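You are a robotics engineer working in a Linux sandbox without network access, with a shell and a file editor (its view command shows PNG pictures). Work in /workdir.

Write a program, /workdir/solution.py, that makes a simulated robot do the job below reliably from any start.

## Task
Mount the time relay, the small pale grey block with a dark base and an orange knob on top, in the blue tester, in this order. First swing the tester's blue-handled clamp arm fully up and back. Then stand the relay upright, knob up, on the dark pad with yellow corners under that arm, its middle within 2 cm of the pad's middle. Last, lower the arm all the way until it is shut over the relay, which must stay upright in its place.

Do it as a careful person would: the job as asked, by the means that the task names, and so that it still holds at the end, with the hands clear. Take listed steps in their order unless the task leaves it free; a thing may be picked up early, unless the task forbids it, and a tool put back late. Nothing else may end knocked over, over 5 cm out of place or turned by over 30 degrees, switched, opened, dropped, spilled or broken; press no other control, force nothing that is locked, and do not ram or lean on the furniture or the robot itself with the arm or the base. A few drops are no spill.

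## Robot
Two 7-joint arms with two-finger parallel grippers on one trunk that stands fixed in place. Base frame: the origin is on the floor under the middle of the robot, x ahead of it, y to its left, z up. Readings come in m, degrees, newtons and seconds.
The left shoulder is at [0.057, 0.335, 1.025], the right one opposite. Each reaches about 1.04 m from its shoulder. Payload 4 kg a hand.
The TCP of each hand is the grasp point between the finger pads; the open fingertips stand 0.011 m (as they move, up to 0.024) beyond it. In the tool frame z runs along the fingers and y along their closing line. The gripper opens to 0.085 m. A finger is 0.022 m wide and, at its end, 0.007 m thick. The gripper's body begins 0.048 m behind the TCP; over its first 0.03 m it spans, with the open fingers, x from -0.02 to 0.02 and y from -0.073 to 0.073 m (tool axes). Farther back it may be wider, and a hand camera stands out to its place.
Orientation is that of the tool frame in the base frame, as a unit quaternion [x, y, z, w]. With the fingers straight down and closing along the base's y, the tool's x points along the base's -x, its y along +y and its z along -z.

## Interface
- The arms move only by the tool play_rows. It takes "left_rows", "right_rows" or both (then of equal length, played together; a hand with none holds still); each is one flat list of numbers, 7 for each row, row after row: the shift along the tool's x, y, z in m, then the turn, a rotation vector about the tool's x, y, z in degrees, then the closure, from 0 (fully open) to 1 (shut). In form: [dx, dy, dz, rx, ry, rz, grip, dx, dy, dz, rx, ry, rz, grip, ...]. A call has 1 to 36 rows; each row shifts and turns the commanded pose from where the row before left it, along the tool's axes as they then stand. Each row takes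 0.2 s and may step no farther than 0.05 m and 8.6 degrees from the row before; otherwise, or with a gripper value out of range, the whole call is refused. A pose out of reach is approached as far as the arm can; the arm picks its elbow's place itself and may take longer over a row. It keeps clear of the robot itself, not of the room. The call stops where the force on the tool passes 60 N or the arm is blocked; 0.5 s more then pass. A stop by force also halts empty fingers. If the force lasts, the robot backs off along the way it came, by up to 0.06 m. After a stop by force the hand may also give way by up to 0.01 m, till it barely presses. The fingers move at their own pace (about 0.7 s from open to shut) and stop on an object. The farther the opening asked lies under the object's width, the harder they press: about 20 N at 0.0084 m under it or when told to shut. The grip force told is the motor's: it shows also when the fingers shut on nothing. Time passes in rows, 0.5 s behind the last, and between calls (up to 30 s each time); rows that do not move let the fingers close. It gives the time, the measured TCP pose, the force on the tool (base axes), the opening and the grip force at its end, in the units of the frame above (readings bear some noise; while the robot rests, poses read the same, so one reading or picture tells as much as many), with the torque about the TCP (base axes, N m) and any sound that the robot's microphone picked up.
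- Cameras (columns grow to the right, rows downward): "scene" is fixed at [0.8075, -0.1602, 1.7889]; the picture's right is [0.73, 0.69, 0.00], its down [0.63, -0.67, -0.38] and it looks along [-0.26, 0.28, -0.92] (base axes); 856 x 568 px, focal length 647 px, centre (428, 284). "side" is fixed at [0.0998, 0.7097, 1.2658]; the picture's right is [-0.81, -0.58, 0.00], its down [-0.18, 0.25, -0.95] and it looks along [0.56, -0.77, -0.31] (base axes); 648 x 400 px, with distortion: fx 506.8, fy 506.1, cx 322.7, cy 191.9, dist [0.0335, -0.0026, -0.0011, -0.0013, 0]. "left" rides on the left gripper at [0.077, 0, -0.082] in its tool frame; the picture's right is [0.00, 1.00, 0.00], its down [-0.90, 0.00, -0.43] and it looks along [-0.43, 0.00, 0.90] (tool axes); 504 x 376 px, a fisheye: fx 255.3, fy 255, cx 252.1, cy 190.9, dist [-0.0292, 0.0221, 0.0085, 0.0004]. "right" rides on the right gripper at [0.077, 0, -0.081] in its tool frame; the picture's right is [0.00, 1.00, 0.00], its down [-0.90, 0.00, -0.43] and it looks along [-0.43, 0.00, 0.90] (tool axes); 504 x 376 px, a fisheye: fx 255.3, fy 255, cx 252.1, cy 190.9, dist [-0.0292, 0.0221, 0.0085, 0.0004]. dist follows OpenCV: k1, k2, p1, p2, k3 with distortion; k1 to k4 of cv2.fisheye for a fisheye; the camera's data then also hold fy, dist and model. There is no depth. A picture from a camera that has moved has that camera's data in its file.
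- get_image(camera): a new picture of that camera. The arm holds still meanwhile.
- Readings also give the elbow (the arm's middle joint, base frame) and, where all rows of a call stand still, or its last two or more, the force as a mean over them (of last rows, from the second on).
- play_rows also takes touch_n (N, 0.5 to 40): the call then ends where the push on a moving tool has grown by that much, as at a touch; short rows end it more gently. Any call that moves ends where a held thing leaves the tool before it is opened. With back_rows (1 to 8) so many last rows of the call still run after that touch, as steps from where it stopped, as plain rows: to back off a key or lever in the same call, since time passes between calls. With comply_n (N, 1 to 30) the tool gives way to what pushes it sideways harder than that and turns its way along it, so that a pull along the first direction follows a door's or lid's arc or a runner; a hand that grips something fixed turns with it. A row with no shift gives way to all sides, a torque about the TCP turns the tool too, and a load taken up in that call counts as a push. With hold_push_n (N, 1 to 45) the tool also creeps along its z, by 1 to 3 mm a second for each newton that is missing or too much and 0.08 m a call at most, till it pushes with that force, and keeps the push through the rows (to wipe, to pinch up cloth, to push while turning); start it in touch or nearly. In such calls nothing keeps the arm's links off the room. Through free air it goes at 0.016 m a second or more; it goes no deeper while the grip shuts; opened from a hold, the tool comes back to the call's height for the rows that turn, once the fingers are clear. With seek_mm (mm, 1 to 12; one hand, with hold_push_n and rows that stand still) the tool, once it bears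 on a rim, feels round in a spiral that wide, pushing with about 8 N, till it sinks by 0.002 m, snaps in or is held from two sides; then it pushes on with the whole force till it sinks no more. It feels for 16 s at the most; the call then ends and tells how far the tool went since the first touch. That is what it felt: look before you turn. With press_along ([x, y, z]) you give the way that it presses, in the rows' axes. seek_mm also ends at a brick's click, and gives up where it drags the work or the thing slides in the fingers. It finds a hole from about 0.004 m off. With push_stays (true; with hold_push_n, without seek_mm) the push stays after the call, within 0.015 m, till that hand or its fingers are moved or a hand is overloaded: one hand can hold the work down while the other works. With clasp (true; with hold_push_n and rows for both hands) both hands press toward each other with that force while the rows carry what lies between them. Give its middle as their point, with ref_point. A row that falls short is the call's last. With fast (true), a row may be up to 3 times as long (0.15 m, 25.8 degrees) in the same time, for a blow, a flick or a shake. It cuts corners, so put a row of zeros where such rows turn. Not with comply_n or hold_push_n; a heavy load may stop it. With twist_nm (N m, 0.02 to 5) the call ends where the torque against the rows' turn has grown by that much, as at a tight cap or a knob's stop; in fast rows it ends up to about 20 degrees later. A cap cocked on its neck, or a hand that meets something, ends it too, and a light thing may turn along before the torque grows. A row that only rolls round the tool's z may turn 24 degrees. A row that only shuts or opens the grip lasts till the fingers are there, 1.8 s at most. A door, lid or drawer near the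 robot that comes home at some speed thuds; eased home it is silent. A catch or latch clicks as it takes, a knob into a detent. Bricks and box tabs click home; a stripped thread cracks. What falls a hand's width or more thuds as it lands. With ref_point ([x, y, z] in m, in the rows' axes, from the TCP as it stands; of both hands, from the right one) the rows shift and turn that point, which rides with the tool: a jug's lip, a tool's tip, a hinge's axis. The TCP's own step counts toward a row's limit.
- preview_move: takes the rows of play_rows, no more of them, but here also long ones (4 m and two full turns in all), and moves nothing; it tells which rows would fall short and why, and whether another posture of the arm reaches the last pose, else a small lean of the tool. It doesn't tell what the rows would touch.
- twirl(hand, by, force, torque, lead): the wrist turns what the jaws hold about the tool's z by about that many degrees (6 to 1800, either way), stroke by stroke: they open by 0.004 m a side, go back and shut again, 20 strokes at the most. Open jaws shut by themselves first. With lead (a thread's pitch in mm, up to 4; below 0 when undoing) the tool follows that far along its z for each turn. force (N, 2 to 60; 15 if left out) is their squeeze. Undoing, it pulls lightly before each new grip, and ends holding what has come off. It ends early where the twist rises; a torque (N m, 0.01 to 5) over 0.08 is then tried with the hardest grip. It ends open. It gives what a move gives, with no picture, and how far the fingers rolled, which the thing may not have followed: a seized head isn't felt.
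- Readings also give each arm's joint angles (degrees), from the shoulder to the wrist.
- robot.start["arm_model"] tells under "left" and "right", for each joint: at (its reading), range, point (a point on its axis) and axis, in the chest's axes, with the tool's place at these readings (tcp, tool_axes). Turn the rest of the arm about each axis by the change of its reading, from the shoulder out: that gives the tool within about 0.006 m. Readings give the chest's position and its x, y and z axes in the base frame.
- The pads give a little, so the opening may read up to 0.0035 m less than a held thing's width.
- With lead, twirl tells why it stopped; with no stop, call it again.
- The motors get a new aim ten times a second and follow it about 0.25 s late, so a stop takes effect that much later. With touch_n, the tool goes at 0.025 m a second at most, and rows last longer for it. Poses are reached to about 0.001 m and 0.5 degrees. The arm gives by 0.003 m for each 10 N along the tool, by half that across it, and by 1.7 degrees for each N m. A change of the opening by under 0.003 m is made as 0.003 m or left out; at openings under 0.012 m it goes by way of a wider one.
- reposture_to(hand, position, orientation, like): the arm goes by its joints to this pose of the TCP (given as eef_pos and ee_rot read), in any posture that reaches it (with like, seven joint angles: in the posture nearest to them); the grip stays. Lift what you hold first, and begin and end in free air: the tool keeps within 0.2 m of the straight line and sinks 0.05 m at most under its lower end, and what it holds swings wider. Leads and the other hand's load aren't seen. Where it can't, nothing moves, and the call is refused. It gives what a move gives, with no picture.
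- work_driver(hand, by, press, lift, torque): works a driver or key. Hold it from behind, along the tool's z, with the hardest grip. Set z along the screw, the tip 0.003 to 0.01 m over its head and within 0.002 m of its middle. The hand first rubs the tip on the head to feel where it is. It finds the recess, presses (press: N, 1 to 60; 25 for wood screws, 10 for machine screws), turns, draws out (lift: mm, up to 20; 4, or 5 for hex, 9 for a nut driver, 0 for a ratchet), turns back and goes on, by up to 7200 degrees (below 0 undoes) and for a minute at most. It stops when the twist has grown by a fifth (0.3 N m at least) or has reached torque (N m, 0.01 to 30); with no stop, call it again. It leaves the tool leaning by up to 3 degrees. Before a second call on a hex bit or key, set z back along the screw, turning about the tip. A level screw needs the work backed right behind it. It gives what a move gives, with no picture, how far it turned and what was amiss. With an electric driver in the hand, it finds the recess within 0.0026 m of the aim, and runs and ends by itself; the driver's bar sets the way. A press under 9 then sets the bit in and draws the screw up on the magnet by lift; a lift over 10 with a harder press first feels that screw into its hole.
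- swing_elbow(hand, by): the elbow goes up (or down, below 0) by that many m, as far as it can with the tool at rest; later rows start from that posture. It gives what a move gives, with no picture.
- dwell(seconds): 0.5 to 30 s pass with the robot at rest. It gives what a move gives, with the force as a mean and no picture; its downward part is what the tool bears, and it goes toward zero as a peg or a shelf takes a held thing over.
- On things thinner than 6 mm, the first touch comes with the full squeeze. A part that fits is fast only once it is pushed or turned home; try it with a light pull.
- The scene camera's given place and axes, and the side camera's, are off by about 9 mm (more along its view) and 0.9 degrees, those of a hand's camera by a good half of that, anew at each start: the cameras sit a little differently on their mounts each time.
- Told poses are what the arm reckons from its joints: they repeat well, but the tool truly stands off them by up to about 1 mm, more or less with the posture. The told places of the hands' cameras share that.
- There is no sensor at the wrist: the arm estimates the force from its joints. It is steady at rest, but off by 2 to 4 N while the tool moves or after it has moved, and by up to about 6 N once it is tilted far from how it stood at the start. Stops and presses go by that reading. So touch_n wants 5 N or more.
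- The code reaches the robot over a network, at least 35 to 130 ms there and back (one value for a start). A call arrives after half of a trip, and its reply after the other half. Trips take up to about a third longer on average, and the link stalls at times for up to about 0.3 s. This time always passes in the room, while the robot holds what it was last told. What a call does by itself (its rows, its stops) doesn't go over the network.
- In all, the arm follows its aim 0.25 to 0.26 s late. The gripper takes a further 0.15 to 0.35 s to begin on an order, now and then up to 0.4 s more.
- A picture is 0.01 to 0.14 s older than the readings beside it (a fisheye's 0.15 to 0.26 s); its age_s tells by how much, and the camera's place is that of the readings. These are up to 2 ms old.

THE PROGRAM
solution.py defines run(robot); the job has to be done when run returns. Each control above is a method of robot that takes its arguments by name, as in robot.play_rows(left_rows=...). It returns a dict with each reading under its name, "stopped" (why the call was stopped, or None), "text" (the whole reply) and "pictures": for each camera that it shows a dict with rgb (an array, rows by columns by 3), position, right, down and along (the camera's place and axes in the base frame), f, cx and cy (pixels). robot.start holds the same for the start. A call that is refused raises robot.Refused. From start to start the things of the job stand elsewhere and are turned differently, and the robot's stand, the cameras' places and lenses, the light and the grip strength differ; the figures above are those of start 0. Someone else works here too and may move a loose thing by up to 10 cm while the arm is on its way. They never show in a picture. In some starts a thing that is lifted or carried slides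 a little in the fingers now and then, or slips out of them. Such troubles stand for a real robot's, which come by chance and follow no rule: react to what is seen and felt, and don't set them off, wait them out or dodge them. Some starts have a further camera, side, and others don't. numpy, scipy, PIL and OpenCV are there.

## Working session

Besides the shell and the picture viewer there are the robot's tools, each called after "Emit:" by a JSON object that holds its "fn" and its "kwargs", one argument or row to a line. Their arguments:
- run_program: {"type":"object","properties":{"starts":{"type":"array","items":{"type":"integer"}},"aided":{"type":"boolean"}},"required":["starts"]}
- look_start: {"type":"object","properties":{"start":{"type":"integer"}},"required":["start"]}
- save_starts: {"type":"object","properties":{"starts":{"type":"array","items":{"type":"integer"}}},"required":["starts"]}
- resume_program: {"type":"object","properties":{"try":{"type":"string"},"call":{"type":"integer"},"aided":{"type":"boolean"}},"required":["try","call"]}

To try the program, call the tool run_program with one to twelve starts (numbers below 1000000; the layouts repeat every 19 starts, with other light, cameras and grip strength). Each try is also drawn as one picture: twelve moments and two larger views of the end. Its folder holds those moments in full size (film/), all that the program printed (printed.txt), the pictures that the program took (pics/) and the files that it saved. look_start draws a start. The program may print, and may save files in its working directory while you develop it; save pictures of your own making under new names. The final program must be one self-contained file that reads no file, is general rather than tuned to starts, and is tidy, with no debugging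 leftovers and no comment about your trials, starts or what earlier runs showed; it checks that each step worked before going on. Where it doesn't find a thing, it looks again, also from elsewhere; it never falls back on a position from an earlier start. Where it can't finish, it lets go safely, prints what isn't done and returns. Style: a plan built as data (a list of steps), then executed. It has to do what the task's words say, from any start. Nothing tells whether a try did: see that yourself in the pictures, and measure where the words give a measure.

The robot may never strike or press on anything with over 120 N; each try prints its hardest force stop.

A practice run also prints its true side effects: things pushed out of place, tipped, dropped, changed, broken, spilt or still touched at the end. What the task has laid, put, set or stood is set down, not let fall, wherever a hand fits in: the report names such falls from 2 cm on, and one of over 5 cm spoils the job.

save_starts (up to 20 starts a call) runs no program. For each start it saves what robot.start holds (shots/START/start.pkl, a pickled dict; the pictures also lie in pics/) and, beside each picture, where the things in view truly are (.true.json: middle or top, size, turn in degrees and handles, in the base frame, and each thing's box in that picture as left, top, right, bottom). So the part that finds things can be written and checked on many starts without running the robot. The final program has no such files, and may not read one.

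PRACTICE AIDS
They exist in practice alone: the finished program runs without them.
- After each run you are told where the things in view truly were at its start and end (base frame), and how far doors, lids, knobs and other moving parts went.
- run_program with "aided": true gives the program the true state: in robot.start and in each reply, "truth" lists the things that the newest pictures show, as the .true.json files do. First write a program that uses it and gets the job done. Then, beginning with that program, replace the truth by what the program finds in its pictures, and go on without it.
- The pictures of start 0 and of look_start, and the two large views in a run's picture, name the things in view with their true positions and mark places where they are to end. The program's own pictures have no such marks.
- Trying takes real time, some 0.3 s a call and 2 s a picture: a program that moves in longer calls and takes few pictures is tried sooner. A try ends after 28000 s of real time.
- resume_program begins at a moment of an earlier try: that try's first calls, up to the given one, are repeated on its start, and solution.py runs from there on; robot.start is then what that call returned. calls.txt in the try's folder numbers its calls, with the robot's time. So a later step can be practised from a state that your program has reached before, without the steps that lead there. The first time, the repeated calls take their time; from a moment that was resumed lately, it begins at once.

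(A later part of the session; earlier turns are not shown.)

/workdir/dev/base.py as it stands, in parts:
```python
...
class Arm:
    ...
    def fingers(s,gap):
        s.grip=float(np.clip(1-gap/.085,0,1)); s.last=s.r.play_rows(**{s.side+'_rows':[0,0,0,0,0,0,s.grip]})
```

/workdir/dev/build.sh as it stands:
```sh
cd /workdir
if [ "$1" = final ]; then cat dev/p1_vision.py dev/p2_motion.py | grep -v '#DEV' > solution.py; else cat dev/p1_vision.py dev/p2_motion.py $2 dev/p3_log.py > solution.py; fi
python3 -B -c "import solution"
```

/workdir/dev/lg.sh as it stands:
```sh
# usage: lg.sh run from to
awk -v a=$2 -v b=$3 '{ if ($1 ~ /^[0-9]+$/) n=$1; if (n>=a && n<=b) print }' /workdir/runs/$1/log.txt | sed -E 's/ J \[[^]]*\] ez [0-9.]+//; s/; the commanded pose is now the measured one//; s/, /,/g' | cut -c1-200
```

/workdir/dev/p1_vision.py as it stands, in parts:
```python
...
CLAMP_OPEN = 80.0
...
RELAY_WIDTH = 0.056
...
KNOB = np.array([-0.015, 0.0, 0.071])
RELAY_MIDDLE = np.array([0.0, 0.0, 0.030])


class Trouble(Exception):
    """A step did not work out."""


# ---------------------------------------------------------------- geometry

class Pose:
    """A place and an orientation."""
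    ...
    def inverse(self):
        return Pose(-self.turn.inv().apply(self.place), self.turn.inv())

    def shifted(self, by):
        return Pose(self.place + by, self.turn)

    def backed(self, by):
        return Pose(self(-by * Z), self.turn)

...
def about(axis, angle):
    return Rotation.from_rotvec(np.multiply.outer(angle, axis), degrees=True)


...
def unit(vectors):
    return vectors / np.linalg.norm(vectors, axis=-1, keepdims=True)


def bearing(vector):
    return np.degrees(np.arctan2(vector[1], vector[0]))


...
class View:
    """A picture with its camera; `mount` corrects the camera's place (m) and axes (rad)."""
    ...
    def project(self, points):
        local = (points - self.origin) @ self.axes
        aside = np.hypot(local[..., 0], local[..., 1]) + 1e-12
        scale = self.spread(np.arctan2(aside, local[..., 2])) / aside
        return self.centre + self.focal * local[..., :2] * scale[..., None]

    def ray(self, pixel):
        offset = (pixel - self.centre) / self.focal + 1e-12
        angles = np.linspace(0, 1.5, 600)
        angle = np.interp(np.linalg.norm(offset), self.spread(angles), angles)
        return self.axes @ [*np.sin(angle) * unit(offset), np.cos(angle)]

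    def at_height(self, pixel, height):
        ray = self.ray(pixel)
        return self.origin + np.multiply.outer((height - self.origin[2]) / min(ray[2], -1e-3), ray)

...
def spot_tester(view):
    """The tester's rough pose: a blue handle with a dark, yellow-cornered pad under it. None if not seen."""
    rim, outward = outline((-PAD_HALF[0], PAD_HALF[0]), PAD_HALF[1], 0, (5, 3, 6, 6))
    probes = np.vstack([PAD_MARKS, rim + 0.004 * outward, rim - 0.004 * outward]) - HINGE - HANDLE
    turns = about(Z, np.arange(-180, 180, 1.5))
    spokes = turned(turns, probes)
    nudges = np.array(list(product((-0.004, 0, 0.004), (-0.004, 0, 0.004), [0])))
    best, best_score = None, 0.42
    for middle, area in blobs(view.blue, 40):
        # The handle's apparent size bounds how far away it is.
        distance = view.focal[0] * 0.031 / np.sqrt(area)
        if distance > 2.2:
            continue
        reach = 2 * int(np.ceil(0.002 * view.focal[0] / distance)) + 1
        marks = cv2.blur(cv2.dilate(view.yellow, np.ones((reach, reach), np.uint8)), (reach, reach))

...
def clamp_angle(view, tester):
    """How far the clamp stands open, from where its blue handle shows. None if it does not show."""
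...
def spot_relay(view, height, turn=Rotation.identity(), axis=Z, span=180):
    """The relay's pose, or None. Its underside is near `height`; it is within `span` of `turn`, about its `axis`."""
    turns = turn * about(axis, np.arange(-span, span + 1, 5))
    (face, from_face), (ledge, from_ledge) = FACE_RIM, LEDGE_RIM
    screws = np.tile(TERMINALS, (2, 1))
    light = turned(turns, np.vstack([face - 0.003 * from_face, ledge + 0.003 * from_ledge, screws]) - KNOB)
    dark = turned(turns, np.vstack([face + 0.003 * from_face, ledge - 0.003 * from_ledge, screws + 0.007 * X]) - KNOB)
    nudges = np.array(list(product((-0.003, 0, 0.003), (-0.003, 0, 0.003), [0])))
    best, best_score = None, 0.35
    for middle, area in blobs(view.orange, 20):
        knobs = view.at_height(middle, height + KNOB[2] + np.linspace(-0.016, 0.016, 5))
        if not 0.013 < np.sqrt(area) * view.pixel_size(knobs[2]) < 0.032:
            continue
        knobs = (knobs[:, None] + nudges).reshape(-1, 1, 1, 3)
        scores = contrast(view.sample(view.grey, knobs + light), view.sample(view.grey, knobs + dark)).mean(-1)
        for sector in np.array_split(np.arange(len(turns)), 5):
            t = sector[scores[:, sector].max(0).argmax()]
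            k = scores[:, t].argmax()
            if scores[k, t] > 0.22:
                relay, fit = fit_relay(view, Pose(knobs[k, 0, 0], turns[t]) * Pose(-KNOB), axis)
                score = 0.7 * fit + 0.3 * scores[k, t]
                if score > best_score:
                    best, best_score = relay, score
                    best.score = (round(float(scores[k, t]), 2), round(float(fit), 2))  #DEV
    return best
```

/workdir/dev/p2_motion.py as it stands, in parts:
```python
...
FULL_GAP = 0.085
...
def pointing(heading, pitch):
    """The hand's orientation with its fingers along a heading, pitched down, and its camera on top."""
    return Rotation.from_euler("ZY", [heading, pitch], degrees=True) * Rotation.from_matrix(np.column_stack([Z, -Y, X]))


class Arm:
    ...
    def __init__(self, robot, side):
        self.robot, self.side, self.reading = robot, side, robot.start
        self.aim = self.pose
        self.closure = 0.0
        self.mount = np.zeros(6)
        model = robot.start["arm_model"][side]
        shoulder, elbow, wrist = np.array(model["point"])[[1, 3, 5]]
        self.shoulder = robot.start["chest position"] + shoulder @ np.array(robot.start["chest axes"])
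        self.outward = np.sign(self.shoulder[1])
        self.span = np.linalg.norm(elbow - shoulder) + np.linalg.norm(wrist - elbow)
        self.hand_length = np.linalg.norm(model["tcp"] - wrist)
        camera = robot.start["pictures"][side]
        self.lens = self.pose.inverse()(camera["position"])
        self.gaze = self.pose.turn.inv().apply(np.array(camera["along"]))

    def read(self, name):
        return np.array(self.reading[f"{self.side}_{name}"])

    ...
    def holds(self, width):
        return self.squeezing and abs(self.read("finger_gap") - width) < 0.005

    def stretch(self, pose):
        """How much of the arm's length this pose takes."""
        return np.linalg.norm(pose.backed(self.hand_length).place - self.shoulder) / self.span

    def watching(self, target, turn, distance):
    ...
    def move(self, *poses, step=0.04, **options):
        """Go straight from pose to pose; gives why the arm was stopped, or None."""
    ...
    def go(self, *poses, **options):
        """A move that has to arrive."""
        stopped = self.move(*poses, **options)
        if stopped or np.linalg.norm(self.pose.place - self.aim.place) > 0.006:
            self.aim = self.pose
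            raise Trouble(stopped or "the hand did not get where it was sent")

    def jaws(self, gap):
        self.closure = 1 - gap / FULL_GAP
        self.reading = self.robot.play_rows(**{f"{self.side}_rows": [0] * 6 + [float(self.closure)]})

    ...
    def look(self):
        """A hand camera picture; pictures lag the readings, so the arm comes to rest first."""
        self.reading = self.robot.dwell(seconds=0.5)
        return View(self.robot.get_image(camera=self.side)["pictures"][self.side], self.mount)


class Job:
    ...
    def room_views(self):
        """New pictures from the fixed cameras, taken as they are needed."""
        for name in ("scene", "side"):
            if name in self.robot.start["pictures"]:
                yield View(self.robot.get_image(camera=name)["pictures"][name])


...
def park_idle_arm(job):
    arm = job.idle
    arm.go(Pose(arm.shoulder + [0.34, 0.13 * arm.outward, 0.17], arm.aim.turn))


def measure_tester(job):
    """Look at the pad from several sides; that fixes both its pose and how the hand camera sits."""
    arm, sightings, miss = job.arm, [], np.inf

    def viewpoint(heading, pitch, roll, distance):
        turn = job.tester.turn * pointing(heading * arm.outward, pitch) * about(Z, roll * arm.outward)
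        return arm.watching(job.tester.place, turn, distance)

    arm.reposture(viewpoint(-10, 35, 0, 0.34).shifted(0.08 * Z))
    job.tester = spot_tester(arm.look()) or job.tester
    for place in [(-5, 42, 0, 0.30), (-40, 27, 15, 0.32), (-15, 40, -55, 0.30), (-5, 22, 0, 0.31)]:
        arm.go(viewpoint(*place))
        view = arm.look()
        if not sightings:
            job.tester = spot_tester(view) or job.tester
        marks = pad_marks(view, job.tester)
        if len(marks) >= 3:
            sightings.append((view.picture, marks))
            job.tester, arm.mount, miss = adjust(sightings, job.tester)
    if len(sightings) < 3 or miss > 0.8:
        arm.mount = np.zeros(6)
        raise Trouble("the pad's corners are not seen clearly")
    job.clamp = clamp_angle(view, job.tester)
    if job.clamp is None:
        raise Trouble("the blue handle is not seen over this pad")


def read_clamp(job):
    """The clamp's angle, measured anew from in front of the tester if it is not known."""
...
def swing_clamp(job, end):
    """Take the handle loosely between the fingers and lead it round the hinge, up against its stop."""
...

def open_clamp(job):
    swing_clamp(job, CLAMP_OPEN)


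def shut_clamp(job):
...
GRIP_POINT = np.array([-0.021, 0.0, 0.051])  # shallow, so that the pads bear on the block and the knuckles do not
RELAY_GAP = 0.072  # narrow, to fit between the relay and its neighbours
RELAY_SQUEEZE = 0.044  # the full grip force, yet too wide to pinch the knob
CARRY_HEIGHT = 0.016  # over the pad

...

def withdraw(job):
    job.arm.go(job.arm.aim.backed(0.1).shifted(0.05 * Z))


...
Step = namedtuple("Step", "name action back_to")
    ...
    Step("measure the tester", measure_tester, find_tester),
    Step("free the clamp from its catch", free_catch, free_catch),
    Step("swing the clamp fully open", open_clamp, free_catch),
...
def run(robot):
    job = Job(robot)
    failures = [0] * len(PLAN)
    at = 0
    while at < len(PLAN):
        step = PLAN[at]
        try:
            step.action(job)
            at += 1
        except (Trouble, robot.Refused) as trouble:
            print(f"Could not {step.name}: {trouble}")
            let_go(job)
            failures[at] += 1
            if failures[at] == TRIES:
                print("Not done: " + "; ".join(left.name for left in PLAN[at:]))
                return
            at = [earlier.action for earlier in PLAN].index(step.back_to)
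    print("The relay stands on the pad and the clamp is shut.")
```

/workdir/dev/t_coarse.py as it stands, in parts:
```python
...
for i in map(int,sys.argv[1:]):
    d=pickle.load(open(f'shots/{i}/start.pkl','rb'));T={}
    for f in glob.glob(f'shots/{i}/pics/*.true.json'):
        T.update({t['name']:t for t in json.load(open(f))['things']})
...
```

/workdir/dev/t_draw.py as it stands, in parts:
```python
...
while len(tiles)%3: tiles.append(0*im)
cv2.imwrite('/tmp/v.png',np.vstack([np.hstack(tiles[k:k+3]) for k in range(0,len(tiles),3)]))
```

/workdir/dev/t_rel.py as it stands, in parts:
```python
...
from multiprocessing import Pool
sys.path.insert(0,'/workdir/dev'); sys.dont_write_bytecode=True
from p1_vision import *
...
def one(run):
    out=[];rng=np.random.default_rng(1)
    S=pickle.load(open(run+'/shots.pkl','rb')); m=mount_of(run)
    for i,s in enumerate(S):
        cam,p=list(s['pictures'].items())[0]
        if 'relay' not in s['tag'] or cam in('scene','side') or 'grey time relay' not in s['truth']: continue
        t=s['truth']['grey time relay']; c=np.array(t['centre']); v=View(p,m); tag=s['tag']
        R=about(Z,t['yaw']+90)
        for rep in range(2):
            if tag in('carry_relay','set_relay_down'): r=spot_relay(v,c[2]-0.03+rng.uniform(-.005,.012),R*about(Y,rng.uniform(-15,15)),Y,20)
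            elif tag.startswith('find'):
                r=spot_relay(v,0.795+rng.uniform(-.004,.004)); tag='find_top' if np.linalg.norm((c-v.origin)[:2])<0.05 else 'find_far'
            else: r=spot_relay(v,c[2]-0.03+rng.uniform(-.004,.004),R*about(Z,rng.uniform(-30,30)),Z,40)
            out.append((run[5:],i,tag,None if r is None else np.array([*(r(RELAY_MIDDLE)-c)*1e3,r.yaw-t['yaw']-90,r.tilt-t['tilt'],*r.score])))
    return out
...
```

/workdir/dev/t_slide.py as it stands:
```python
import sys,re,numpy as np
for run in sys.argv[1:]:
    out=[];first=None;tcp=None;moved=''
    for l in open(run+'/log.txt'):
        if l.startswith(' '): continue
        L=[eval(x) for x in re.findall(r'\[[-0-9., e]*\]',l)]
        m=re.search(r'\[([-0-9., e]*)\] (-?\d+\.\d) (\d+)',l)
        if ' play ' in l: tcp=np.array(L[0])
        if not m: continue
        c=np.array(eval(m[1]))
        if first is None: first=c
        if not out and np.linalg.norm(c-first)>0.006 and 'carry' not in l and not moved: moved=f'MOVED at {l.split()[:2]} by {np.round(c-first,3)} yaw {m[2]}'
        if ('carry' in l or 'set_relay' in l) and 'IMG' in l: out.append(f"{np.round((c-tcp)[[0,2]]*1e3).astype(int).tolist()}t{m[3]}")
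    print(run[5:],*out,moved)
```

```bash
cd /workdir; python3 dev/t_slide.py runs/012_*; awk '{ if ($1 ~ /^[0-9]+$/) n=$1; if (n>=31 && n<=54) print }' runs/012_start29/log.txt | sed -E 's/, /,/g; s/ F \[[^]]*\]//' | cut -c1-150; echo; bash dev/lg.sh 012_start35 39 49 | cut -c1-130; for s in 0 33; do bash dev/lg.sh 012_start$s 48 51; done
```

```text
012_start0 [20, -24]t0 [21, -25]t0 [21, -24]t0 [22, -24]t0 
012_start1 [21, -28]t0 [22, -29]t1 [22, -29]t1 
012_start17 [24, -28]t0 [23, -27]t1 [23, -28]t1 
012_start22 [22, -29]t0 [22, -28]t0 [22, -28]t0 
012_start26 [21, -26]t0 [20, -25]t0 [21, -25]t0 
012_start29 [21, -24]t0 [21, -23]t0 [21, -23]t1 MOVED at ['45', 'grip_relay'] by [-0.014 -0.027  0.   ] yaw -95.0
012_start30 [20, -24]t0 [21, -23]t0 [12, -41]t0 
012_start31 [22, -25]t0 [13, -45]t7 [11, -46]t3 
012_start33 [21, -21]t0 [22, -23]t0 [22, -23]t0 [22, -22]t0 
012_start34 [21, -44]t0 [21, -44]t0 [20, -46]t3 
012_start35 [22, -27]t0 [22, -26]t1 [23, -26]t1 MOVED at ['40', 'grip_relay'] by [ 0.024 -0.049  0.   ] yaw -98.0
012_start36 [21, -25]t0 [21, -24]t0 [22, -24]t0 
31 open_clamp play 52.5 l [0.7085,0.0124,0.98] g 0.05 0.1 J [15,49,-34,106,-37,-63,40] ez 1.3   80.0 [0.585,0.049,0.82] -95.0 0 0.0
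33 open_clamp IMG 6 left 80.0 [0.585,0.049,0.82] -95.0 0 0.0
    > clamp_angle 80.375
35 find_relay IMG 7 left 80.0 [0.585,0.049,0.82] -95.0 0 0.0
    > spot_relay None
36 find_relay IMG 8 scene 80.0 [0.585,0.049,0.82] -95.0 0 0.0
    > spot_relay None
37 find_relay IMG 9 side 80.0 [0.585,0.049,0.82] -95.0 0 0.0
    > spot_relay P[0.2108,0.1646,0.7996] yaw -91.5 tilt 0.0 (0.27,0.5)
38 find_relay play 60.6 l [0.409,0.1314,0.969] g 0.0847 0.0 J [8,44,-85,145,-83,-98,32] ez 1.33   80.0 [0.585,0.049,0.82] -95.0 0 0.0
39 let_go play 62.2 l [0.3502,0.1345,1.0084] g 0.0847 0.1 J [11,33,-96,144,-100,-96,31] ez 1.38   80.0 [0.585,0.049,0.82] -95.0 0 0.0
41 find_relay IMG 10 left 80.0 [0.585,0.049,0.82] -95.0 0 0.0
    > spot_relay P[0.5569,0.0698,0.8079] yaw 84.7 tilt 0.0 (0.5,0.52)
42 find_relay play 66.0 l [0.5777,0.0479,0.96] g 0.0847 0.0 J [-1,57,-82,107,-76,-86,73] ez 1.26   80.0 [0.585,0.049,0.82] -95.0 0 0.0
44 find_relay IMG 11 left 80.0 [0.585,0.049,0.82] -95.0 0 0.0
    > spot_relay P[0.5851,0.0491,0.7925] yaw -4.4 tilt 0.0 (0.85,0.85)
45 grip_relay play 68.7 l [0.5484,0.0514,0.9031] g 0.0721 0.0 J [-1,62,-79,117,-68,-85,65] ez 1.23   80.0 [0.571,0.022,0.82] -95.0 0 0.0
47 grip_relay IMG 12 left 80.0 [0.54,-0.039,0.82] -98.0 0 0.0
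    > spot_relay P[0.5409,-0.041,0.787] yaw -8.2 tilt 0.0 (0.47,0.55)
48 let_go play 71.6 l [0.4987,0.0553,0.953] g 0.0721 0.1 J [-1,54,-85,120,-78,-88,63] ez 1.28   80.0 [0.54,-0.039,0.82] -98.0 0 0.0
50 find_relay IMG 13 left 80.0 [0.54,-0.039,0.82] -98.0 0 0.0
    > spot_relay P[0.5383,-0.0361,0.7975] yaw -9.3 tilt 0.0 (0.6,0.61)
51 find_relay play 74.5 l [0.529,-0.0379,0.9603] g 0.0847 0.1 J [14,58,-79,100,-78,-92,67] ez 1.25   80.0 [0.54,-0.039,0.82] -98.0 0 0.0
53 find_relay IMG 14 left 80.0 [0.54,-0.039,0.82] -98.0 0 0.0
    > spot_relay P[0.5403,-0.04,0.7918] yaw -8.1 tilt 0.0 (0.77,0.82)
54 grip_relay play 77.2 l [0.5049,-0.0349,0.9028] g 0.0721 0.0 J [12,62,-77,112,-70,-87,62] ez 1.23   80.0 [0.54,-0.039,0.82] -98.0 0 0.0

39 find_relay IMG 9 right 80.0 [0.529,0.062,0.82] -95.0 0 0.0
    > spot_relay P[0.5289,0.063,0.7951] yaw -5.6 tilt 0.0 (0.76,0.72)
40 grip_relay play 57.6 r [0.4938,0.0675,0.9062] F [2.2,-0.2,0.7] g 0.0722 0.1   80.0 [0.553,0.013,0.82] -98.0 0 0.0
42 grip_relay IMG 10 right 80.0 [0.566,-0.015,0.82] -100.0 0 0.0
    > spot_relay P[0.5545,-0.0017,0.8122] yaw -11.6 tilt 0.0 (0.81,0.47)
43 let_go play 60.6 r [0.445,0.0727,0.956] F [1.9,-0.5,-0.7] g 0.0725 0.1   80.0 [0.566,-0.015,0.82] -100.0 0 0.0
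45 find_relay IMG 11 right 80.0 [0.566,-0.015,0.82] -100.0 0 0.0
    > spot_relay P[0.5517,-0.0036,0.8156] yaw -11.7 tilt 0.0 (0.75,0.43)
46 find_relay play 63.4 r [0.5549,-0.0107,0.9602] F [0.3,-0.8,-0.8] g 0.0851 0.1   80.0 [0.566,-0.015,0.82] -100.0 0 0.0
48 find_relay IMG 12 right 80.0 [0.566,-0.015,0.82] -100.0 0 0.0
    > spot_relay P[0.565,-0.0148,0.7966] yaw -10.0 tilt 0.0 (0.84,0.81)
49 grip_relay play 66.0 r [0.529,-0.0087,0.9077] F [1.6,-0.5,-0.9] g 0.0722 0.0   80.0 [0.566,-0.015,0.82] -100.0 0 0.0
49 carry_relay IMG 12 left 80.0 [0.574,0.259,0.847] -95.0 0 0.0
    > spot_relay P[0.5738,0.2584,0.8177] yaw -4.7 tilt 0.2 (0.61,0.83)
50 carry_relay play 72.2 l [0.6006,0.208,0.8729] F [-0.9,0.9,0.4] g 0.0443 0.1  stopped in row 10 (left hand): the held thing left the tool 80.0 [0.608,0.217,0.82] -97.0 0 0.0
51 let_go play 73.6 l [0.6004,0.2087,0.9022] F [-0.4,1.7,-1.3] g 0.0443 0.0   80.0 [0.608,0.217,0.82] -97.0 0 0.0
49 carry_relay IMG 12 left 80.0 [0.635,0.281,0.848] -95.0 0 0.0
    > spot_relay P[0.6337,0.2813,0.8172] yaw -5.6 tilt 0.2 (0.66,0.78)
50 carry_relay play 74.1 l [0.6498,0.2216,0.8724] F [0.7,2.8,-0.4] g 0.0444 0.5  stopped in row 10 (left hand): the held thing left the tool 80.0 [0.663,0.231,0.82] -95.0 0 0.0
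51 let_go play 75.4 l [0.6496,0.2218,0.9028] F [-0.1,0.5,-2.9] g 0.044 0.1   80.0 [0.663,0.232,0.82] -95.0 0 0.0
```

```bash
cd /workdir; cat > dev/t_false.py <<'EOF'
import sys,pickle,re,json,numpy as np,glob,collections,cv2
from multiprocessing import Pool
sys.path.insert(0,'/workdir/dev'); sys.dont_write_bytecode=True
import p1_vision as V; from p1_vision import *
b0=V.blobs
def pics(src):
    if src.startswith('shots'):
        d=pickle.load(open(src+'/start.pkl','rb'));T={}
        for f in glob.glob(src+'/pics/*.true.json'): T.update({t['name']:t for t in json.load(open(f))['things']})
        for cam,p in d['pictures'].items(): yield cam,cam,p,T['grey time relay']['centre']
    else:
        c=None
        for i,s in enumerate(pickle.load(open(src+'/shots.pkl','rb'))):
            c=s['truth'].get('grey time relay',{}).get('centre',c); cam,p=list(s['pictures'].items())[0]
            if c and s['tag'] in('find_relay','measure_tester'): yield i,cam,p,c
def one(src):
    out=[]
    for i,cam,p,c in pics(src):
        v=View(p); k=np.array(c)+[-0.015,0,0.041]
        for b in b0(v.orange,20):
            V.blobs=lambda *a:[b]
            r=spot_relay(v,0.795); ray=v.ray(b[0])
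            true=np.linalg.norm(np.cross(k-v.origin,ray))<(0.05 if cam in('scene','side') else 0.03)
            if r:
                x,y=np.int32(b[0]); crop=cv2.resize(cv2.getRectSubPix(p['rgb'][...,::-1].copy(),(90,90),(float(x),float(y))),(180,180))
                out.append((true,cam if cam in('scene','side') else 'hand',r.score,src,i,crop))
    return out
res=sum(Pool(4).map(one,glob.glob('shots/*')+glob.glob('runs/01*')),[])
for cam in('scene','side','hand'):
    t=np.array([r[2] for r in res if r[0] and r[1]==cam]); print(cam,len(t),'coarse pct',np.percentile(t[:,0],[0,5,25,50]).round(2),'fine',np.percentile(t[:,1],[0,5,25,50]).round(2))
F=sorted([r for r in res if not r[0]],key=lambda r:-r[2][0]); print(len(F))
T=[]
for r in F[:16]:
    m=r[5]; cv2.putText(m,f"{r[1]} {r[2]}",(2,14),0,.5,(0,255,255),1); T.append(m)
while len(T)%8: T.append(0*m)
cv2.imwrite('/tmp/v.png',np.vstack([np.hstack(T[k:k+8]) for k in range(0,len(T),8)]))
EOF
time python3 dev/t_false.py
```

```text
scene 58 coarse pct [0.48 0.53 0.72 0.76] fine [0.59 0.71 0.82 0.91]
side 32 coarse pct [0.33 0.4  0.44 0.53] fine [0.35 0.38 0.41 0.57]
hand 146 coarse pct [0.34 0.4  0.48 0.58] fine [0.34 0.4  0.51 0.57]
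19
real	0m50.480s
user	1m30.633s
sys	0m7.586s
```

View /tmp/v.png

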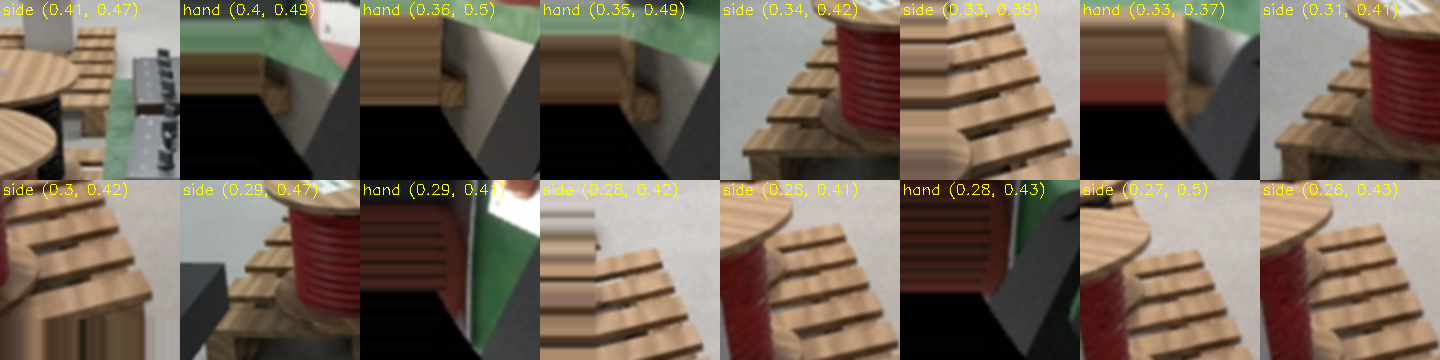

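```bash
cd /workdir; python3 - <<'EOF'
def rep(a,b):
    global s
    assert s.count(a)==1,(s.count(a),a)
    s=s.replace(a,b)
s=open('dev/p1_vision.py').read()
rep("scores[k, t] > 0.22","scores[k, t] > 0.42")
rep("best, best_score = None, 0.35","best, best_score = None, 0.42")
rep('''    """A step did not work out."""
''','''    """A step did not work out."""


class OutOfReach(Trouble):
    """This arm cannot do the step; the other one may."""
''')
rep("RELAY_MIDDLE = np.array([0.0, 0.0, 0.030])\n","RELAY_MIDDLE = np.array([0.0, 0.0, 0.030])  #DEV\n")
open('dev/p1_vision.py','w').write(s)

s=open('dev/p2_motion.py').read()
rep('''    def stretch(self, pose):
        """How much of the arm's length this pose takes."""
        return np.linalg.norm(pose.backed(self.hand_length).place - self.shoulder) / self.span
''','''    def reaches(self, pose):
        """Whether the arm is neither folded up nor stretched out at this pose."""
        return 0.35 < np.linalg.norm(pose.backed(self.hand_length).place - self.shoulder) / self.span < 0.96
''')
rep('''    arm.go(Pose(arm.shoulder + [0.34, 0.13 * arm.outward, 0.17], arm.aim.turn))
''','''    fingers = arm.aim.turn.apply(Z)
    downward = about(unit(np.cross(Z, fingers + 1e-6 * X)), 180 - arm.aim.tilt)
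    arm.go(Pose(arm.shoulder + [0.34, 0.13 * arm.outward, 0.17], downward * arm.aim.turn))
''')
rep('''    job.clamp = clamp_angle(view, job.tester)
    if job.clamp is None:
        raise Trouble("the blue handle is not seen over this pad")
''','''    job.clamp = clamp_angle(view, job.tester)
''')
rep('''def open_clamp(job):
    swing_clamp(job, CLAMP_OPEN)
''','''def open_clamp(job):
    if read_clamp(job) < CLAMP_OPEN - 1:
        swing_clamp(job, CLAMP_OPEN)
''')
a=s.index("CARRY_HEIGHT = 0.016"); b=s.index("def withdraw(job):")
s=s[:a]+'''CARRY_HEIGHT = 0.024  # over the pad
GATE = np.array([-0.075, 0.0])  # in front of the pad, clear of the raised clamp


def over(job, point, height):
    """The pose that has the hand camera straight over a point."""
    for heading, pitch in product((job.tester.yaw, bearing(point - job.arm.shoulder)), (45, 40, 35, 30)):
        turn = pointing(heading, pitch)
        pose = Pose(point + height * Z - turn.apply(job.arm.lens), turn)
        if job.arm.reaches(pose):
            return pose
    raise OutOfReach(f"the {job.arm.side} hand cannot get over the place")


def find_relay(job):
    """Find the relay from afar, then measure it from straight above."""
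    arm = job.arm

    def views():
        yield arm.look()
        yield from job.room_views()
        for aside in (0.05, 0.25, -0.1):
            arm.go(over(job, job.tester([-0.22, aside * arm.outward, 0]), 0.38))
            yield arm.look()
            yield from job.room_views()

    arm.closure = 0.0
    for view in views():
        relay = spot_relay(view, job.bench + 0.005)
        for _ in range(4):
            if relay is None or np.linalg.norm(relay.place - job.tester.place) > 0.55:
                break
            arm.go(over(job, view.at_height(view.project(relay(KNOB)), job.bench + KNOB[2]), 0.21))
            view = arm.look()
            relay = spot_relay(view, job.bench + 0.005)
            if relay and np.linalg.norm((relay(KNOB) - view.origin)[:2]) < 0.025:
                job.relay = relay
                return
    raise Trouble("the relay is not to be seen")


def confirm_relay(job):
    """Make sure that the relay has not been moved, and refine its pose."""
    seen = spot_relay(job.arm.look(), job.relay.place[2], job.relay.turn, Z, 40)
    if seen is None or np.linalg.norm((seen(GRIP_POINT) - job.relay(GRIP_POINT))[:2]) > 0.005:
        raise Trouble("the relay is no longer where it was")
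    job.relay = seen


def grip_relay(job):
    arm = job.arm
    grips = (Pose(GRIP_POINT, pointing(0, pitch)) for pitch in (45, 42, 39, 36, 33, 52))
    grip = next((grip for grip in grips if arm.reaches(job.relay * grip) and arm.reaches(job.tester * grip)), None)
    if grip is None:
        raise OutOfReach(f"the {arm.side} hand cannot get round it")
    ready = grip.shifted([-0.015, 0, 0.06])
    arm.closure = 1 - RELAY_GAP / FULL_GAP
    arm.go(job.relay * ready, step=0.025)
    confirm_relay(job)
    arm.go(job.relay * ready, job.relay * grip, step=0.005, touch_n=10)
    confirm_relay(job)
    arm.jaws(RELAY_SQUEEZE)
    if not arm.holds(RELAY_WIDTH):
        raise Trouble("the fingers did not close on the relay")
    job.hold = grip.inverse()


def check_hold(job):
    """See where the held relay is now, and so how it sits in the fingers."""
    view = job.arm.look()
    if not job.arm.holds(RELAY_WIDTH):
        raise Trouble("the relay slipped out of the fingers")
    expected = job.arm.pose * job.hold
    seen = spot_relay(view, expected.place[2] - 0.008, expected.turn, Y, 20)
    if seen is None or seen.tilt > 20:
        raise Trouble("the relay sits badly in the fingers")
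    job.relay, job.hold = seen, job.arm.pose.inverse() * seen


def carry_relay(job):
    """Carry it low and slowly, and bring it in from the front."""
    arm = job.arm
    place = job.tester.inverse()(job.relay.place)
    arm.go(arm.aim.shifted((CARRY_HEIGHT - place[2]) * Z), step=0.008)
    past_gate = np.linalg.norm(place[:2]) < np.linalg.norm(GATE)
    for stop in [(0, 0)] if past_gate else [GATE, (0, 0)]:
        check_hold(job)
        arm.go(job.tester * Pose([*stop, CARRY_HEIGHT]) * job.hold.inverse(), step=0.008)


def set_relay_down(job):
    arm = job.arm
    check_hold(job)
    seated = job.tester * job.hold.inverse()
    arm.go(Pose([*seated.place[:2], max(arm.aim.place[2], seated.place[2] + 0.006)], seated.turn), step=0.005)
    arm.move(seated.shifted(-0.003 * Z), step=0.002, touch_n=8)
    check_hold(job)
    if job.relay.place[2] > job.tester.place[2] + 0.006:
        raise Trouble("the relay came to rest too high")
    arm.jaws(RELAY_GAP)
    job.hold = None
    arm.go(arm.aim.backed(0.06), step=0.015)


def check_relay(job):
    job.arm.go(over(job, job.tester(KNOB - 0.04 * X), 0.19))
    relay = spot_relay(job.arm.look(), job.tester.place[2], job.tester.turn, Z, 40)
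    if relay is None:
        raise Trouble("the relay is not seen upright on the pad")
    off = job.tester.inverse()(relay.place)
    if np.linalg.norm(off[:2]) > 0.011 or abs(off[2]) > 0.015:
        raise Trouble("the relay does not stand in the middle of the pad")


'''+s[b:]
rep('''    Step("free the clamp from its catch"''','''    Step("see how the clamp stands", read_clamp, find_tester),
    Step("free the clamp from its catch"''')
rep('''            at = [earlier.action for earlier in PLAN].index(step.back_to)
''','''            back_to = step.back_to
            if isinstance(trouble, OutOfReach):
                job.arm, job.idle, back_to = job.idle, job.arm, park_idle_arm
            at = [earlier.action for earlier in PLAN].index(back_to)
''')
open('dev/p2_motion.py','w').write(s)
EOF
cat > dev/extra.py <<'EOF'


# ======== test harness: exercises the fallbacks
_st, _gr, _sr = spot_tester, grip_relay, spot_relay
_state = {'n': 0}
def spot_tester(view):
    return _st(view) if view.picture.get('model') == 'fisheye' else None
def spot_relay(view, *a):
    return _sr(view, *a) if view.picture.get('model') == 'fisheye' else None
def _grip(job):
    _state['n'] += 1
    if _state['n'] == 1: raise OutOfReach('forced')
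    _gr(job)
    if _state['n'] == 2:
        arm = job.arm
        arm.go(arm.aim.shifted(0.01 * Z), step=0.008)
        arm.go((job.relay * Pose([0, 0, 0.01], about(Z, 35 * arm.outward))) * job.hold.inverse(), step=0.008)
        raise Trouble('forced turn')
PLAN = [s._replace(action=_grip) if s.action is grip_relay else s for s in PLAN]
EOF
bash dev/build.sh dev dev/extra.py; python3 dev/t_rel.py runs/012_* | tail -32
```

```text
012_start35 10 grip_relay [-11.42  13.38  22.28  -1.55   0.     0.82   0.46]
012_start35 10 grip_relay [-11.43  13.29  22.14  -1.47   0.     0.82   0.47]
find_top 32 
  min [-1.09 -1.04  1.47 -0.89  0.    0.71  0.72] 
  max [0.96 1.56 7.33 0.57 0.   0.87 0.92]
grip_relay 60 
  min [-11.43  -2.17  -3.07  -1.55   0.     0.43   0.46] 
  max [ 0.9  13.38 22.28  1.16  0.    0.86  0.89]
carry_relay 52 
  min [-1.62 -1.39 -2.19  0.   -2.2   0.58  0.69] 
  max [0.45 0.83 2.18 0.   0.83 0.74 0.87]
find_far 14 
  min [-28.43  -2.53   2.53  -2.01   0.     0.5    0.43] 
  max [ 1.63 20.71 25.96 89.57  0.    0.81  0.79]
set_relay_down 24 
  min [-1.78 -0.94 -2.26  0.   -0.84  0.52  0.64] 
  max [0.63 0.96 2.09 0.   1.59 0.77 0.8 ]
check_relay 48 
  min [-3.32 -0.77  2.81 -1.05  0.    0.78  0.53] 
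  max [0.03 0.54 9.55 1.42 0.   0.87 0.75]
```

Emit:
{"fn": "run_program", "kwargs": {
  "starts": [1,9,13,10],
  "aided": true
}}

```text
start 1: the program ran to its end; ended at 179 s after 122 calls; force stops 0; side effects: none; picture: runs/013_start1/film.png
truly, at the start (base frame, m): timer tester clamp middle [0.938, -0.047, 0.876], turned to -0.0 degrees (shut 0.0, open 80.0); grey time relay middle [0.784, 0.157, 0.82], turned -95.0 degrees; timer tester pad top [0.9, -0.06, 0.802], turned -90.0 degrees
truly, at the end (base frame, m): timer tester clamp middle [0.938, -0.047, 0.877], turned to 0.0 degrees (shut 0.0, open 80.0); grey time relay middle [0.9, -0.06, 0.832], turned -90.0 degrees; timer tester pad top [0.9, -0.06, 0.802], turned -90.0 degrees; grey time relay delay dial middle [0.885, -0.06, 0.873], turned to 0.0 degrees (shut 0.0, open 150.0); regulator tester clamp middle [0.969, 0.265, 0.995], turned to 80.0 degrees (shut 0.0, open 80.0); yellow cam switch knob middle [0.629, -0.381, 0.856], turned to 0.0 degrees (shut 0.0, open 150.0); black cam switch knob middle [0.629, -0.52, 0.856], turned to 0.0 degrees (shut 0.0, open 150.0); yellow cam switch middle [0.647, -0.38, 0.817], turned -86.0 degrees; red voltage regulator knob middle [0.68, 0.32, 0.889], turned to 0.0 degrees (shut 0.0, open 270.0)
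truly, parts that move: timer tester clamp turns from 0 (shut) to 80 (open) degrees: -0 at the start, -0 to 80 on the way, 0 at the end; red voltage regulator knob turns from 0 (shut) to 270 (open) degrees: 0 at the start, 0 to 0 on the way, 0 at the end; grey resistance box ones dial turns from 0 (shut) to 270 (open) degrees: 0 at the start, 0 to 0 on the way, 0 at the end; grey resistance box tens dial turns from 0 (shut) to 270 (open) degrees: 210 at the start, 210 to 210 on the way, 210 at the end; grey time relay delay dial turns from 0 (shut) to 150 (open) degrees: 0 at the start, 0 to 0 on the way, 0 at the end; grey resistance box hundreds dial turns from 0 (shut) to 270 (open) degrees: 120 at the start, 120 to 120 on the way, 120 at the end; yellow cam switch knob turns from 0 (shut) to 150 (open) degrees: 0 at the start, 0 to 0 on the way, 0 at the end; regulator tester clamp turns from 0 (shut) to 80 (open) degrees: 80 at the start, 80 to 80 on the way, 80 at the end
Could not grip the relay: forced
Could not grip the relay: forced turn
The relay stands on the pad and the clamp is shut.

start 9: the program ran to its end; ended at 235 s after 163 calls; force stops 0; side effects: none; picture: runs/013_start9/film.png
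truly, at the start (base frame, m): timer tester clamp middle [0.938, 0.003, 0.876], turned to -0.0 degrees (shut 0.0, open 80.0); grey time relay middle [0.784, 0.184, 0.82], turned -95.0 degrees; timer tester pad top [0.9, -0.01, 0.802], turned -90.0 degrees
truly, at the end (base frame, m): timer tester clamp middle [0.938, -0.065, 0.951], turned to 80.0 degrees (shut 0.0, open 80.0); grey time relay middle [0.784, 0.184, 0.82], turned -95.0 degrees; timer tester pad top [0.9, -0.01, 0.802], turned -90.0 degrees; red voltage regulator knob middle [0.68, 0.37, 0.889], turned to 0.0 degrees (shut 0.0, open 270.0); grey time relay delay dial middle [0.769, 0.186, 0.861], turned to 0.0 degrees (shut 0.0, open 150.0); yellow cam switch knob middle [0.721, -0.331, 0.856], turned to 0.0 degrees (shut 0.0, open 150.0); red voltage regulator middle [0.692, 0.371, 0.834], turned -86.0 degrees; yellow cam switch middle [0.739, -0.33, 0.817], turned -86.0 degrees; regulator tester clamp middle [0.969, 0.315, 0.995], turned to 80.0 degrees (shut 0.0, open 80.0); black cam switch knob middle [0.721, -0.47, 0.856], turned to 0.0 degrees (shut 0.0, open 150.0)
truly, parts that move: timer tester clamp turns from 0 (shut) to 80 (open) degrees: -0 at the start, -0 to 80 on the way, 80 at the end; red voltage regulator knob turns from 0 (shut) to 270 (open) degrees: 0 at the start, 0 to 0 on the way, 0 at the end; grey resistance box ones dial turns from 0 (shut) to 270 (open) degrees: 0 at the start, 0 to 0 on the way, 0 at the end; grey time relay delay dial turns from 0 (shut) to 150 (open) degrees: 0 at the start, 0 to 0 on the way, 0 at the end; grey resistance box tens dial turns from 0 (shut) to 270 (open) degrees: 210 at the start, 210 to 210 on the way, 210 at the end; regulator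 tester clamp turns from 0 (shut) to 80 (open) degrees: 80 at the start, 80 to 80 on the way, 80 at the end; yellow cam switch knob turns from 0 (shut) to 150 (open) degrees: 0 at the start, 0 to 0 on the way, 0 at the end; timer tester start button slides from 0 (shut) to 3 (open) mm: -0 at the start, -0 to -0 on the way, -0 at the end
Could not grip the relay: forced
Could not measure the tester: the hand did not get where it was sent
Could not find the tester: no blue handle over a pad is to be seen
Could not find the tester: no blue handle over a pad is to be seen
Could not find the tester: no blue handle over a pad is to be seen
Could not find the tester: no blue handle over a pad is to be seen
Could not find the tester: no blue handle over a pad is to be seen
Could not find the tester: no blue handle over a pad is to be seen
Not done: find the tester; move the idle arm aside; measure the tester; see how the clamp stands; free the clamp from its catch; swing the clamp fully open; find the relay; grip the relay; carry the relay to the pad; stand the relay on the pad; check the relay's place; shut the clamp; check the clamped relay; take the hand away

start 13: the program ran to its end; ended at 219 s after 166 calls; force stops 0; side effects: none; picture: runs/013_start13/film.png
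truly, at the start (base frame, m): timer tester clamp middle [0.888, -0.047, 0.876], turned to -0.0 degrees (shut 0.0, open 80.0); grey time relay middle [0.597, -0.103, 0.82], turned -95.0 degrees; timer tester pad top [0.85, -0.06, 0.802], turned -90.0 degrees; grey time relay delay dial middle [0.582, -0.101, 0.861], turned to 0.0 degrees (shut 0.0, open 150.0); red voltage regulator knob middle [0.63, 0.32, 0.889], turned to 0.0 degrees (shut 0.0, open 270.0); yellow cam switch knob middle [0.628, -0.309, 0.856], turned to 0.0 degrees (shut 0.0, open 150.0)
truly, at the end (base frame, m): timer tester clamp middle [0.888, -0.115, 0.951], turned to 80.0 degrees (shut 0.0, open 80.0); grey time relay middle [0.597, -0.103, 0.82], turned -95.0 degrees; timer tester pad top [0.85, -0.06, 0.802], turned -90.0 degrees; red voltage regulator knob middle [0.63, 0.32, 0.889], turned to 0.0 degrees (shut 0.0, open 270.0); grey time relay delay dial middle [0.582, -0.101, 0.861], turned to 0.0 degrees (shut 0.0, open 150.0); yellow cam switch knob middle [0.628, -0.309, 0.856], turned to 0.0 degrees (shut 0.0, open 150.0); red voltage regulator middle [0.642, 0.321, 0.834], turned -86.0 degrees; regulator tester clamp middle [0.919, 0.265, 0.995], turned to 80.0 degrees (shut 0.0, open 80.0); yellow cam switch middle [0.646, -0.308, 0.817], turned -86.0 degrees; black cam switch knob middle [0.628, -0.447, 0.856], turned to 0.0 degrees (shut 0.0, open 150.0); black cam switch middle [0.646, -0.448, 0.817], turned -93.0 degrees; grey resistance box ones dial middle [0.626, 0.52, 0.856], turned to 0.0 degrees (shut 0.0, open 270.0)
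truly, parts that move: timer tester clamp turns from 0 (shut) to 80 (open) degrees: -0 at the start, -0 to 80 on the way, 80 at the end; grey time relay delay dial turns from 0 (shut) to 150 (open) degrees: 0 at the start, 0 to 0 on the way, 0 at the end; red voltage regulator knob turns from 0 (shut) to 270 (open) degrees: 0 at the start, 0 to 0 on the way, 0 at the end; yellow cam switch knob turns from 0 (shut) to 150 (open) degrees: 0 at the start, 0 to 0 on the way, 0 at the end; grey resistance box ones dial turns from 0 (shut) to 270 (open) degrees: 0 at the start, 0 to 0 on the way, 0 at the end; grey resistance box tens dial turns from 0 (shut) to 270 (open) degrees: 210 at the start, 210 to 210 on the way, 210 at the end; grey resistance box hundreds dial turns from 0 (shut) to 270 (open) degrees: 120 at the start, 120 to 120 on the way, 120 at the end; regulator tester clamp turns from 0 (shut) to 80 (open) degrees: 80 at the start, 80 to 80 on the way, 80 at the end
Could not grip the relay: forced
Could not measure the tester: the hand did not get where it was sent
Could not find the tester: no blue handle over a pad is to be seen
Could not find the tester: no blue handle over a pad is to be seen
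Could not find the tester: no blue handle over a pad is to be seen
Could not find the tester: no blue handle over a pad is to be seen
Could not find the tester: no blue handle over a pad is to be seen
Could not find the tester: no blue handle over a pad is to be seen
Not done: find the tester; move the idle arm aside; measure the tester; see how the clamp stands; free the clamp from its catch; swing the clamp fully open; find the relay; grip the relay; carry the relay to the pad; stand the relay on the pad; check the relay's place; shut the clamp; check the clamped relay; take the hand away

start 10: the program ran to its end; ended at 215 s after 163 calls; force stops 0; side effects: none; picture: runs/013_start10/film.png
truly, at the start (base frame, m): timer tester clamp middle [0.838, 0.003, 0.876], turned to -0.0 degrees (shut 0.0, open 80.0); grey time relay middle [0.585, 0.049, 0.82], turned -95.0 degrees; timer tester pad top [0.8, -0.01, 0.802], turned -90.0 degrees; yellow cam switch knob middle [0.578, -0.23, 0.856], turned to 0.0 degrees (shut 0.0, open 150.0); black cam switch knob middle [0.578, -0.368, 0.856], turned to 0.0 degrees (shut 0.0, open 150.0); yellow cam switch middle [0.596, -0.229, 0.817], turned -86.0 degrees; grey time relay delay dial middle [0.57, 0.051, 0.861], turned to 0.0 degrees (shut 0.0, open 150.0); black cam switch middle [0.596, -0.369, 0.817], turned -93.0 degrees; red voltage regulator knob middle [0.58, 0.37, 0.889], turned to 0.0 degrees (shut 0.0, open 270.0)
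truly, at the end (base frame, m): timer tester clamp middle [0.838, -0.065, 0.951], turned to 80.0 degrees (shut 0.0, open 80.0); grey time relay middle [0.585, 0.049, 0.82], turned -95.0 degrees; timer tester pad top [0.8, -0.01, 0.802], turned -90.0 degrees; yellow cam switch knob middle [0.578, -0.23, 0.856], turned to 0.0 degrees (shut 0.0, open 150.0); grey time relay delay dial middle [0.57, 0.051, 0.861], turned to 0.0 degrees (shut 0.0, open 150.0); red voltage regulator knob middle [0.58, 0.37, 0.889], turned to 0.0 degrees (shut 0.0, open 270.0); regulator tester clamp middle [0.869, 0.315, 0.995], turned to 80.0 degrees (shut 0.0, open 80.0); yellow cam switch middle [0.596, -0.229, 0.817], turned -86.0 degrees; black cam switch knob middle [0.578, -0.368, 0.856], turned to 0.0 degrees (shut 0.0, open 150.0); red voltage regulator middle [0.592, 0.371, 0.834], turned -86.0 degrees; black cam switch middle [0.596, -0.369, 0.817], turned -93.0 degrees; contact sequence tester clamp middle [0.841, -0.469, 0.947], turned to 80.0 degrees (shut 0.0, open 80.0)
truly, parts that move: timer tester clamp turns from 0 (shut) to 80 (open) degrees: -0 at the start, -0 to 80 on the way, 80 at the end; yellow cam switch knob turns from 0 (shut) to 150 (open) degrees: 0 at the start, 0 to 0 on the way, 0 at the end; black cam switch knob turns from 0 (shut) to 150 (open) degrees: 0 at the start, 0 to 0 on the way, 0 at the end; grey time relay delay dial turns from 0 (shut) to 150 (open) degrees: 0 at the start, 0 to 0 on the way, 0 at the end; red voltage regulator knob turns from 0 (shut) to 270 (open) degrees: 0 at the start, 0 to 0 on the way, 0 at the end; grey resistance box ones dial turns from 0 (shut) to 270 (open) degrees: 0 at the start, 0 to 0 on the way, 0 at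 the end; regulator tester clamp turns from 0 (shut) to 80 (open) degrees: 80 at the start, 80 to 80 on the way, 80 at the end; grey resistance box tens dial turns from 0 (shut) to 270 (open) degrees: 210 at the start, 210 to 210 on the way, 210 at the end
Could not grip the relay: forced
Could not measure the tester: the hand did not get where it was sent
Could not find the tester: no blue handle over a pad is to be seen
Could not find the tester: no blue handle over a pad is to be seen
Could not find the tester: no blue handle over a pad is to be seen
Could not find the tester: no blue handle over a pad is to be seen
Could not find the tester: no blue handle over a pad is to be seen
Could not find the tester: no blue handle over a pad is to be seen
Not done: find the tester; move the idle arm aside; measure the tester; see how the clamp stands; free the clamp from its catch; swing the clamp fully open; find the relay; grip the relay; carry the relay to the pad; stand the relay on the pad; check the relay's place; shut the clamp; check the clamped relay; take the hand away
```

```bash
cd /workdir; for s in 9 13 10; do echo == $s; grep -E "(park_idle_arm|measure_tester|find_tester) (play|repo)" runs/013_start$s/log.txt | head -13 | sed -E 's/, /,/g; s/ F \[[^]]*\] g [0-9.]+ [0-9.]+//; s/ ez.*//' | awk 'NR<=3 || NR>7'; done; python3 -B - <<'EOF'
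import pickle,re,glob,numpy as np
d=pickle.load(open('/workdir/shots/1/start.pkl','rb')); print(d['arm_model']['left']['range'])
for h in 'lr':
    J=np.array([eval(m[1]) for f in glob.glob('/workdir/runs/01[012]_*/log.txt') for l in open(f) if 'park' not in l and f' {h} [' in l and (m:=re.search(r' J (\[[^]]*\])',l))])
    print(h,J.min(0),J.max(0))
for f in sorted(glob.glob('/workdir/runs/01[012]_*/log.txt')):
    l=[l for l in open(f) if ' repo ' in l][0]; print(l.split()[4]+re.search(r' J (\[[^]]*\])',l)[1].replace(' ',''),end=' ')
EOF
```

```text
== 9
3 find_tester repo 6.5 l [0.5128,0.3349,1.1445] J [-96,14,-69,116,-65,52,111]
6 park_idle_arm play 13.6 r [0.4023,-0.4646,1.195] J [-70,34,-100,69,36,113,164]
7 measure_tester repo 19.0 l [0.7628,0.0201,1.0569] J [9,40,-38,80,-95,-35,102]
50 park_idle_arm play 77.4 l [0.4043,0.4655,1.1967] J [-67,38,-106,68,-138,-117,159]
51 measure_tester repo 86.5 r [0.7575,-0.0354,1.0681] J [7,38,-38,81,-96,-37,102]
54 measure_tester play 90.3 r [0.791,0.006,1.0742] J [41,71,-28,1,-104,-88,113]
58 find_tester repo 102.1 r [0.5114,-0.3351,1.1446] J [-96,14,-68,116,-65,54,111]
61 find_tester play 106.1 r [0.6123,-0.1854,1.1454] J [-24,6,-37,108,-15,13,22]
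66 find_tester repo 119.2 l [0.5124,0.3342,1.145] J [-96,15,-69,116,-64,52,110]
== 13
3 find_tester repo 5.7 l [0.5113,0.3353,1.1446] J [-95,14,-66,116,-65,54,111]
6 park_idle_arm play 9.4 l [0.4008,0.4658,1.1953] J [-63,14,-58,69,12,103,49]
7 measure_tester repo 16.4 r [0.7121,-0.0898,1.0678] J [2,30,-37,95,-92,-30,94]
50 park_idle_arm play 70.4 r [0.3999,-0.4654,1.1934] J [-68,39,-108,70,-138,-117,157]
51 measure_tester repo 78.4 l [0.7097,-0.0343,1.0705] J [17,38,-37,82,-95,-42,95]
54 measure_tester play 81.0 l [0.7467,-0.0506,0.9691] J [21,51,-35,70,-99,-47,99]
57 measure_tester play 85.0 l [0.8005,-0.0182,0.9963] J [-13,78,-94,65,-95,-43,175]
61 find_tester repo 92.4 l [0.5108,0.3355,1.1442] J [-96,14,-68,116,-65,54,111]
64 find_tester play 96.3 l [0.6114,0.185,1.1455] J [-23,6,-37,108,-16,13,23]
== 10
3 find_tester repo 8.1 l [0.5133,0.3345,1.145] J [-96,50,-106,116,12,26,40]
6 park_idle_arm play 12.5 r [0.3992,-0.4646,1.1943] J [-72,25,-86,69,26,107,175]
7 measure_tester repo 18.0 l [0.6641,0.0144,1.0547] J [3,37,-55,96,-82,-50,85]
50 park_idle_arm play 74.1 l [0.4021,0.4645,1.1953] J [-68,39,-108,69,-138,-117,158]
51 measure_tester repo 83.3 r [0.6581,-0.0348,1.067] J [0,33,-54,98,-85,-46,86]
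54 measure_tester play 87.4 r [0.7041,0.0187,1.0772] J [46,69,-34,6,-95,-102,99]
58 find_tester repo 100.2 r [0.5085,-0.3356,1.145] J [-95,12,-64,117,-67,56,112]
61 find_tester play 104.0 r [0.6082,-0.1847,1.1444] J [-25,6,-39,108,-16,13,23]
66 find_tester repo 115.8 l [0.5135,0.3342,1.1454] J [-96,50,-106,116,11,25,41]
[[-175.0, 175.0], [-126.0, 126.0], [-175.0, 175.0], [2.0, 145.0], [-175.0, 175.0], [-117.0, 117.0], [-175.0, 175.0]]
l [ -36   23  -96   36 -109  -98  -50] [ 67 102  73 145  41  50 119]
r [-41  24 -91  29 -98 -92  37] [ 36  85 -26 120  -9  -5 128]
r[4,37,-34,90,-86,-32,88] l[36,30,18,90,-11,6,0] l[-7,41,-70,90,-84,-59,96] r[-1,27,-38,96,-97,-28,100] l[5,36,-44,86,-93,-43,95] r[-10,30,-60,105,-83,-43,85] l[12,41,-37,76,-97,-39,103] l[2,41,-58,89,-83,-52,91] l[1,41,-62,82,-88,-55,101] r[-5,24,-43,106,-86,-29,86] r[-9,32,-61,104,-82,-47,84] l[9,31,-37,93,-93,-34,93] r[0,30,-39,94,-92,-31,95] l[6,47,-55,67,-92,-51,111] l[-7,41,-70,90,-84,-59,96] r[5,37,-33,90,-87,-31,89] l[12,41,-37,77,-96,-38,102] l[40,34,25,82,-12,12,-4] l[-4,46,-75,94,-77,-66,90] l[6,30,-39,100,-84,-32,84] l[-4,41,-73,97,-81,-62,89] l[11,36,-36,86,-93,-37,94] l[8,38,-39,94,-81,-39,81] l[1,40,-68,91,-84,-64,90] r[-4,30,-54,100,-88,-43,87] l[9,39,-39,80,-99,-37,105] 
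```

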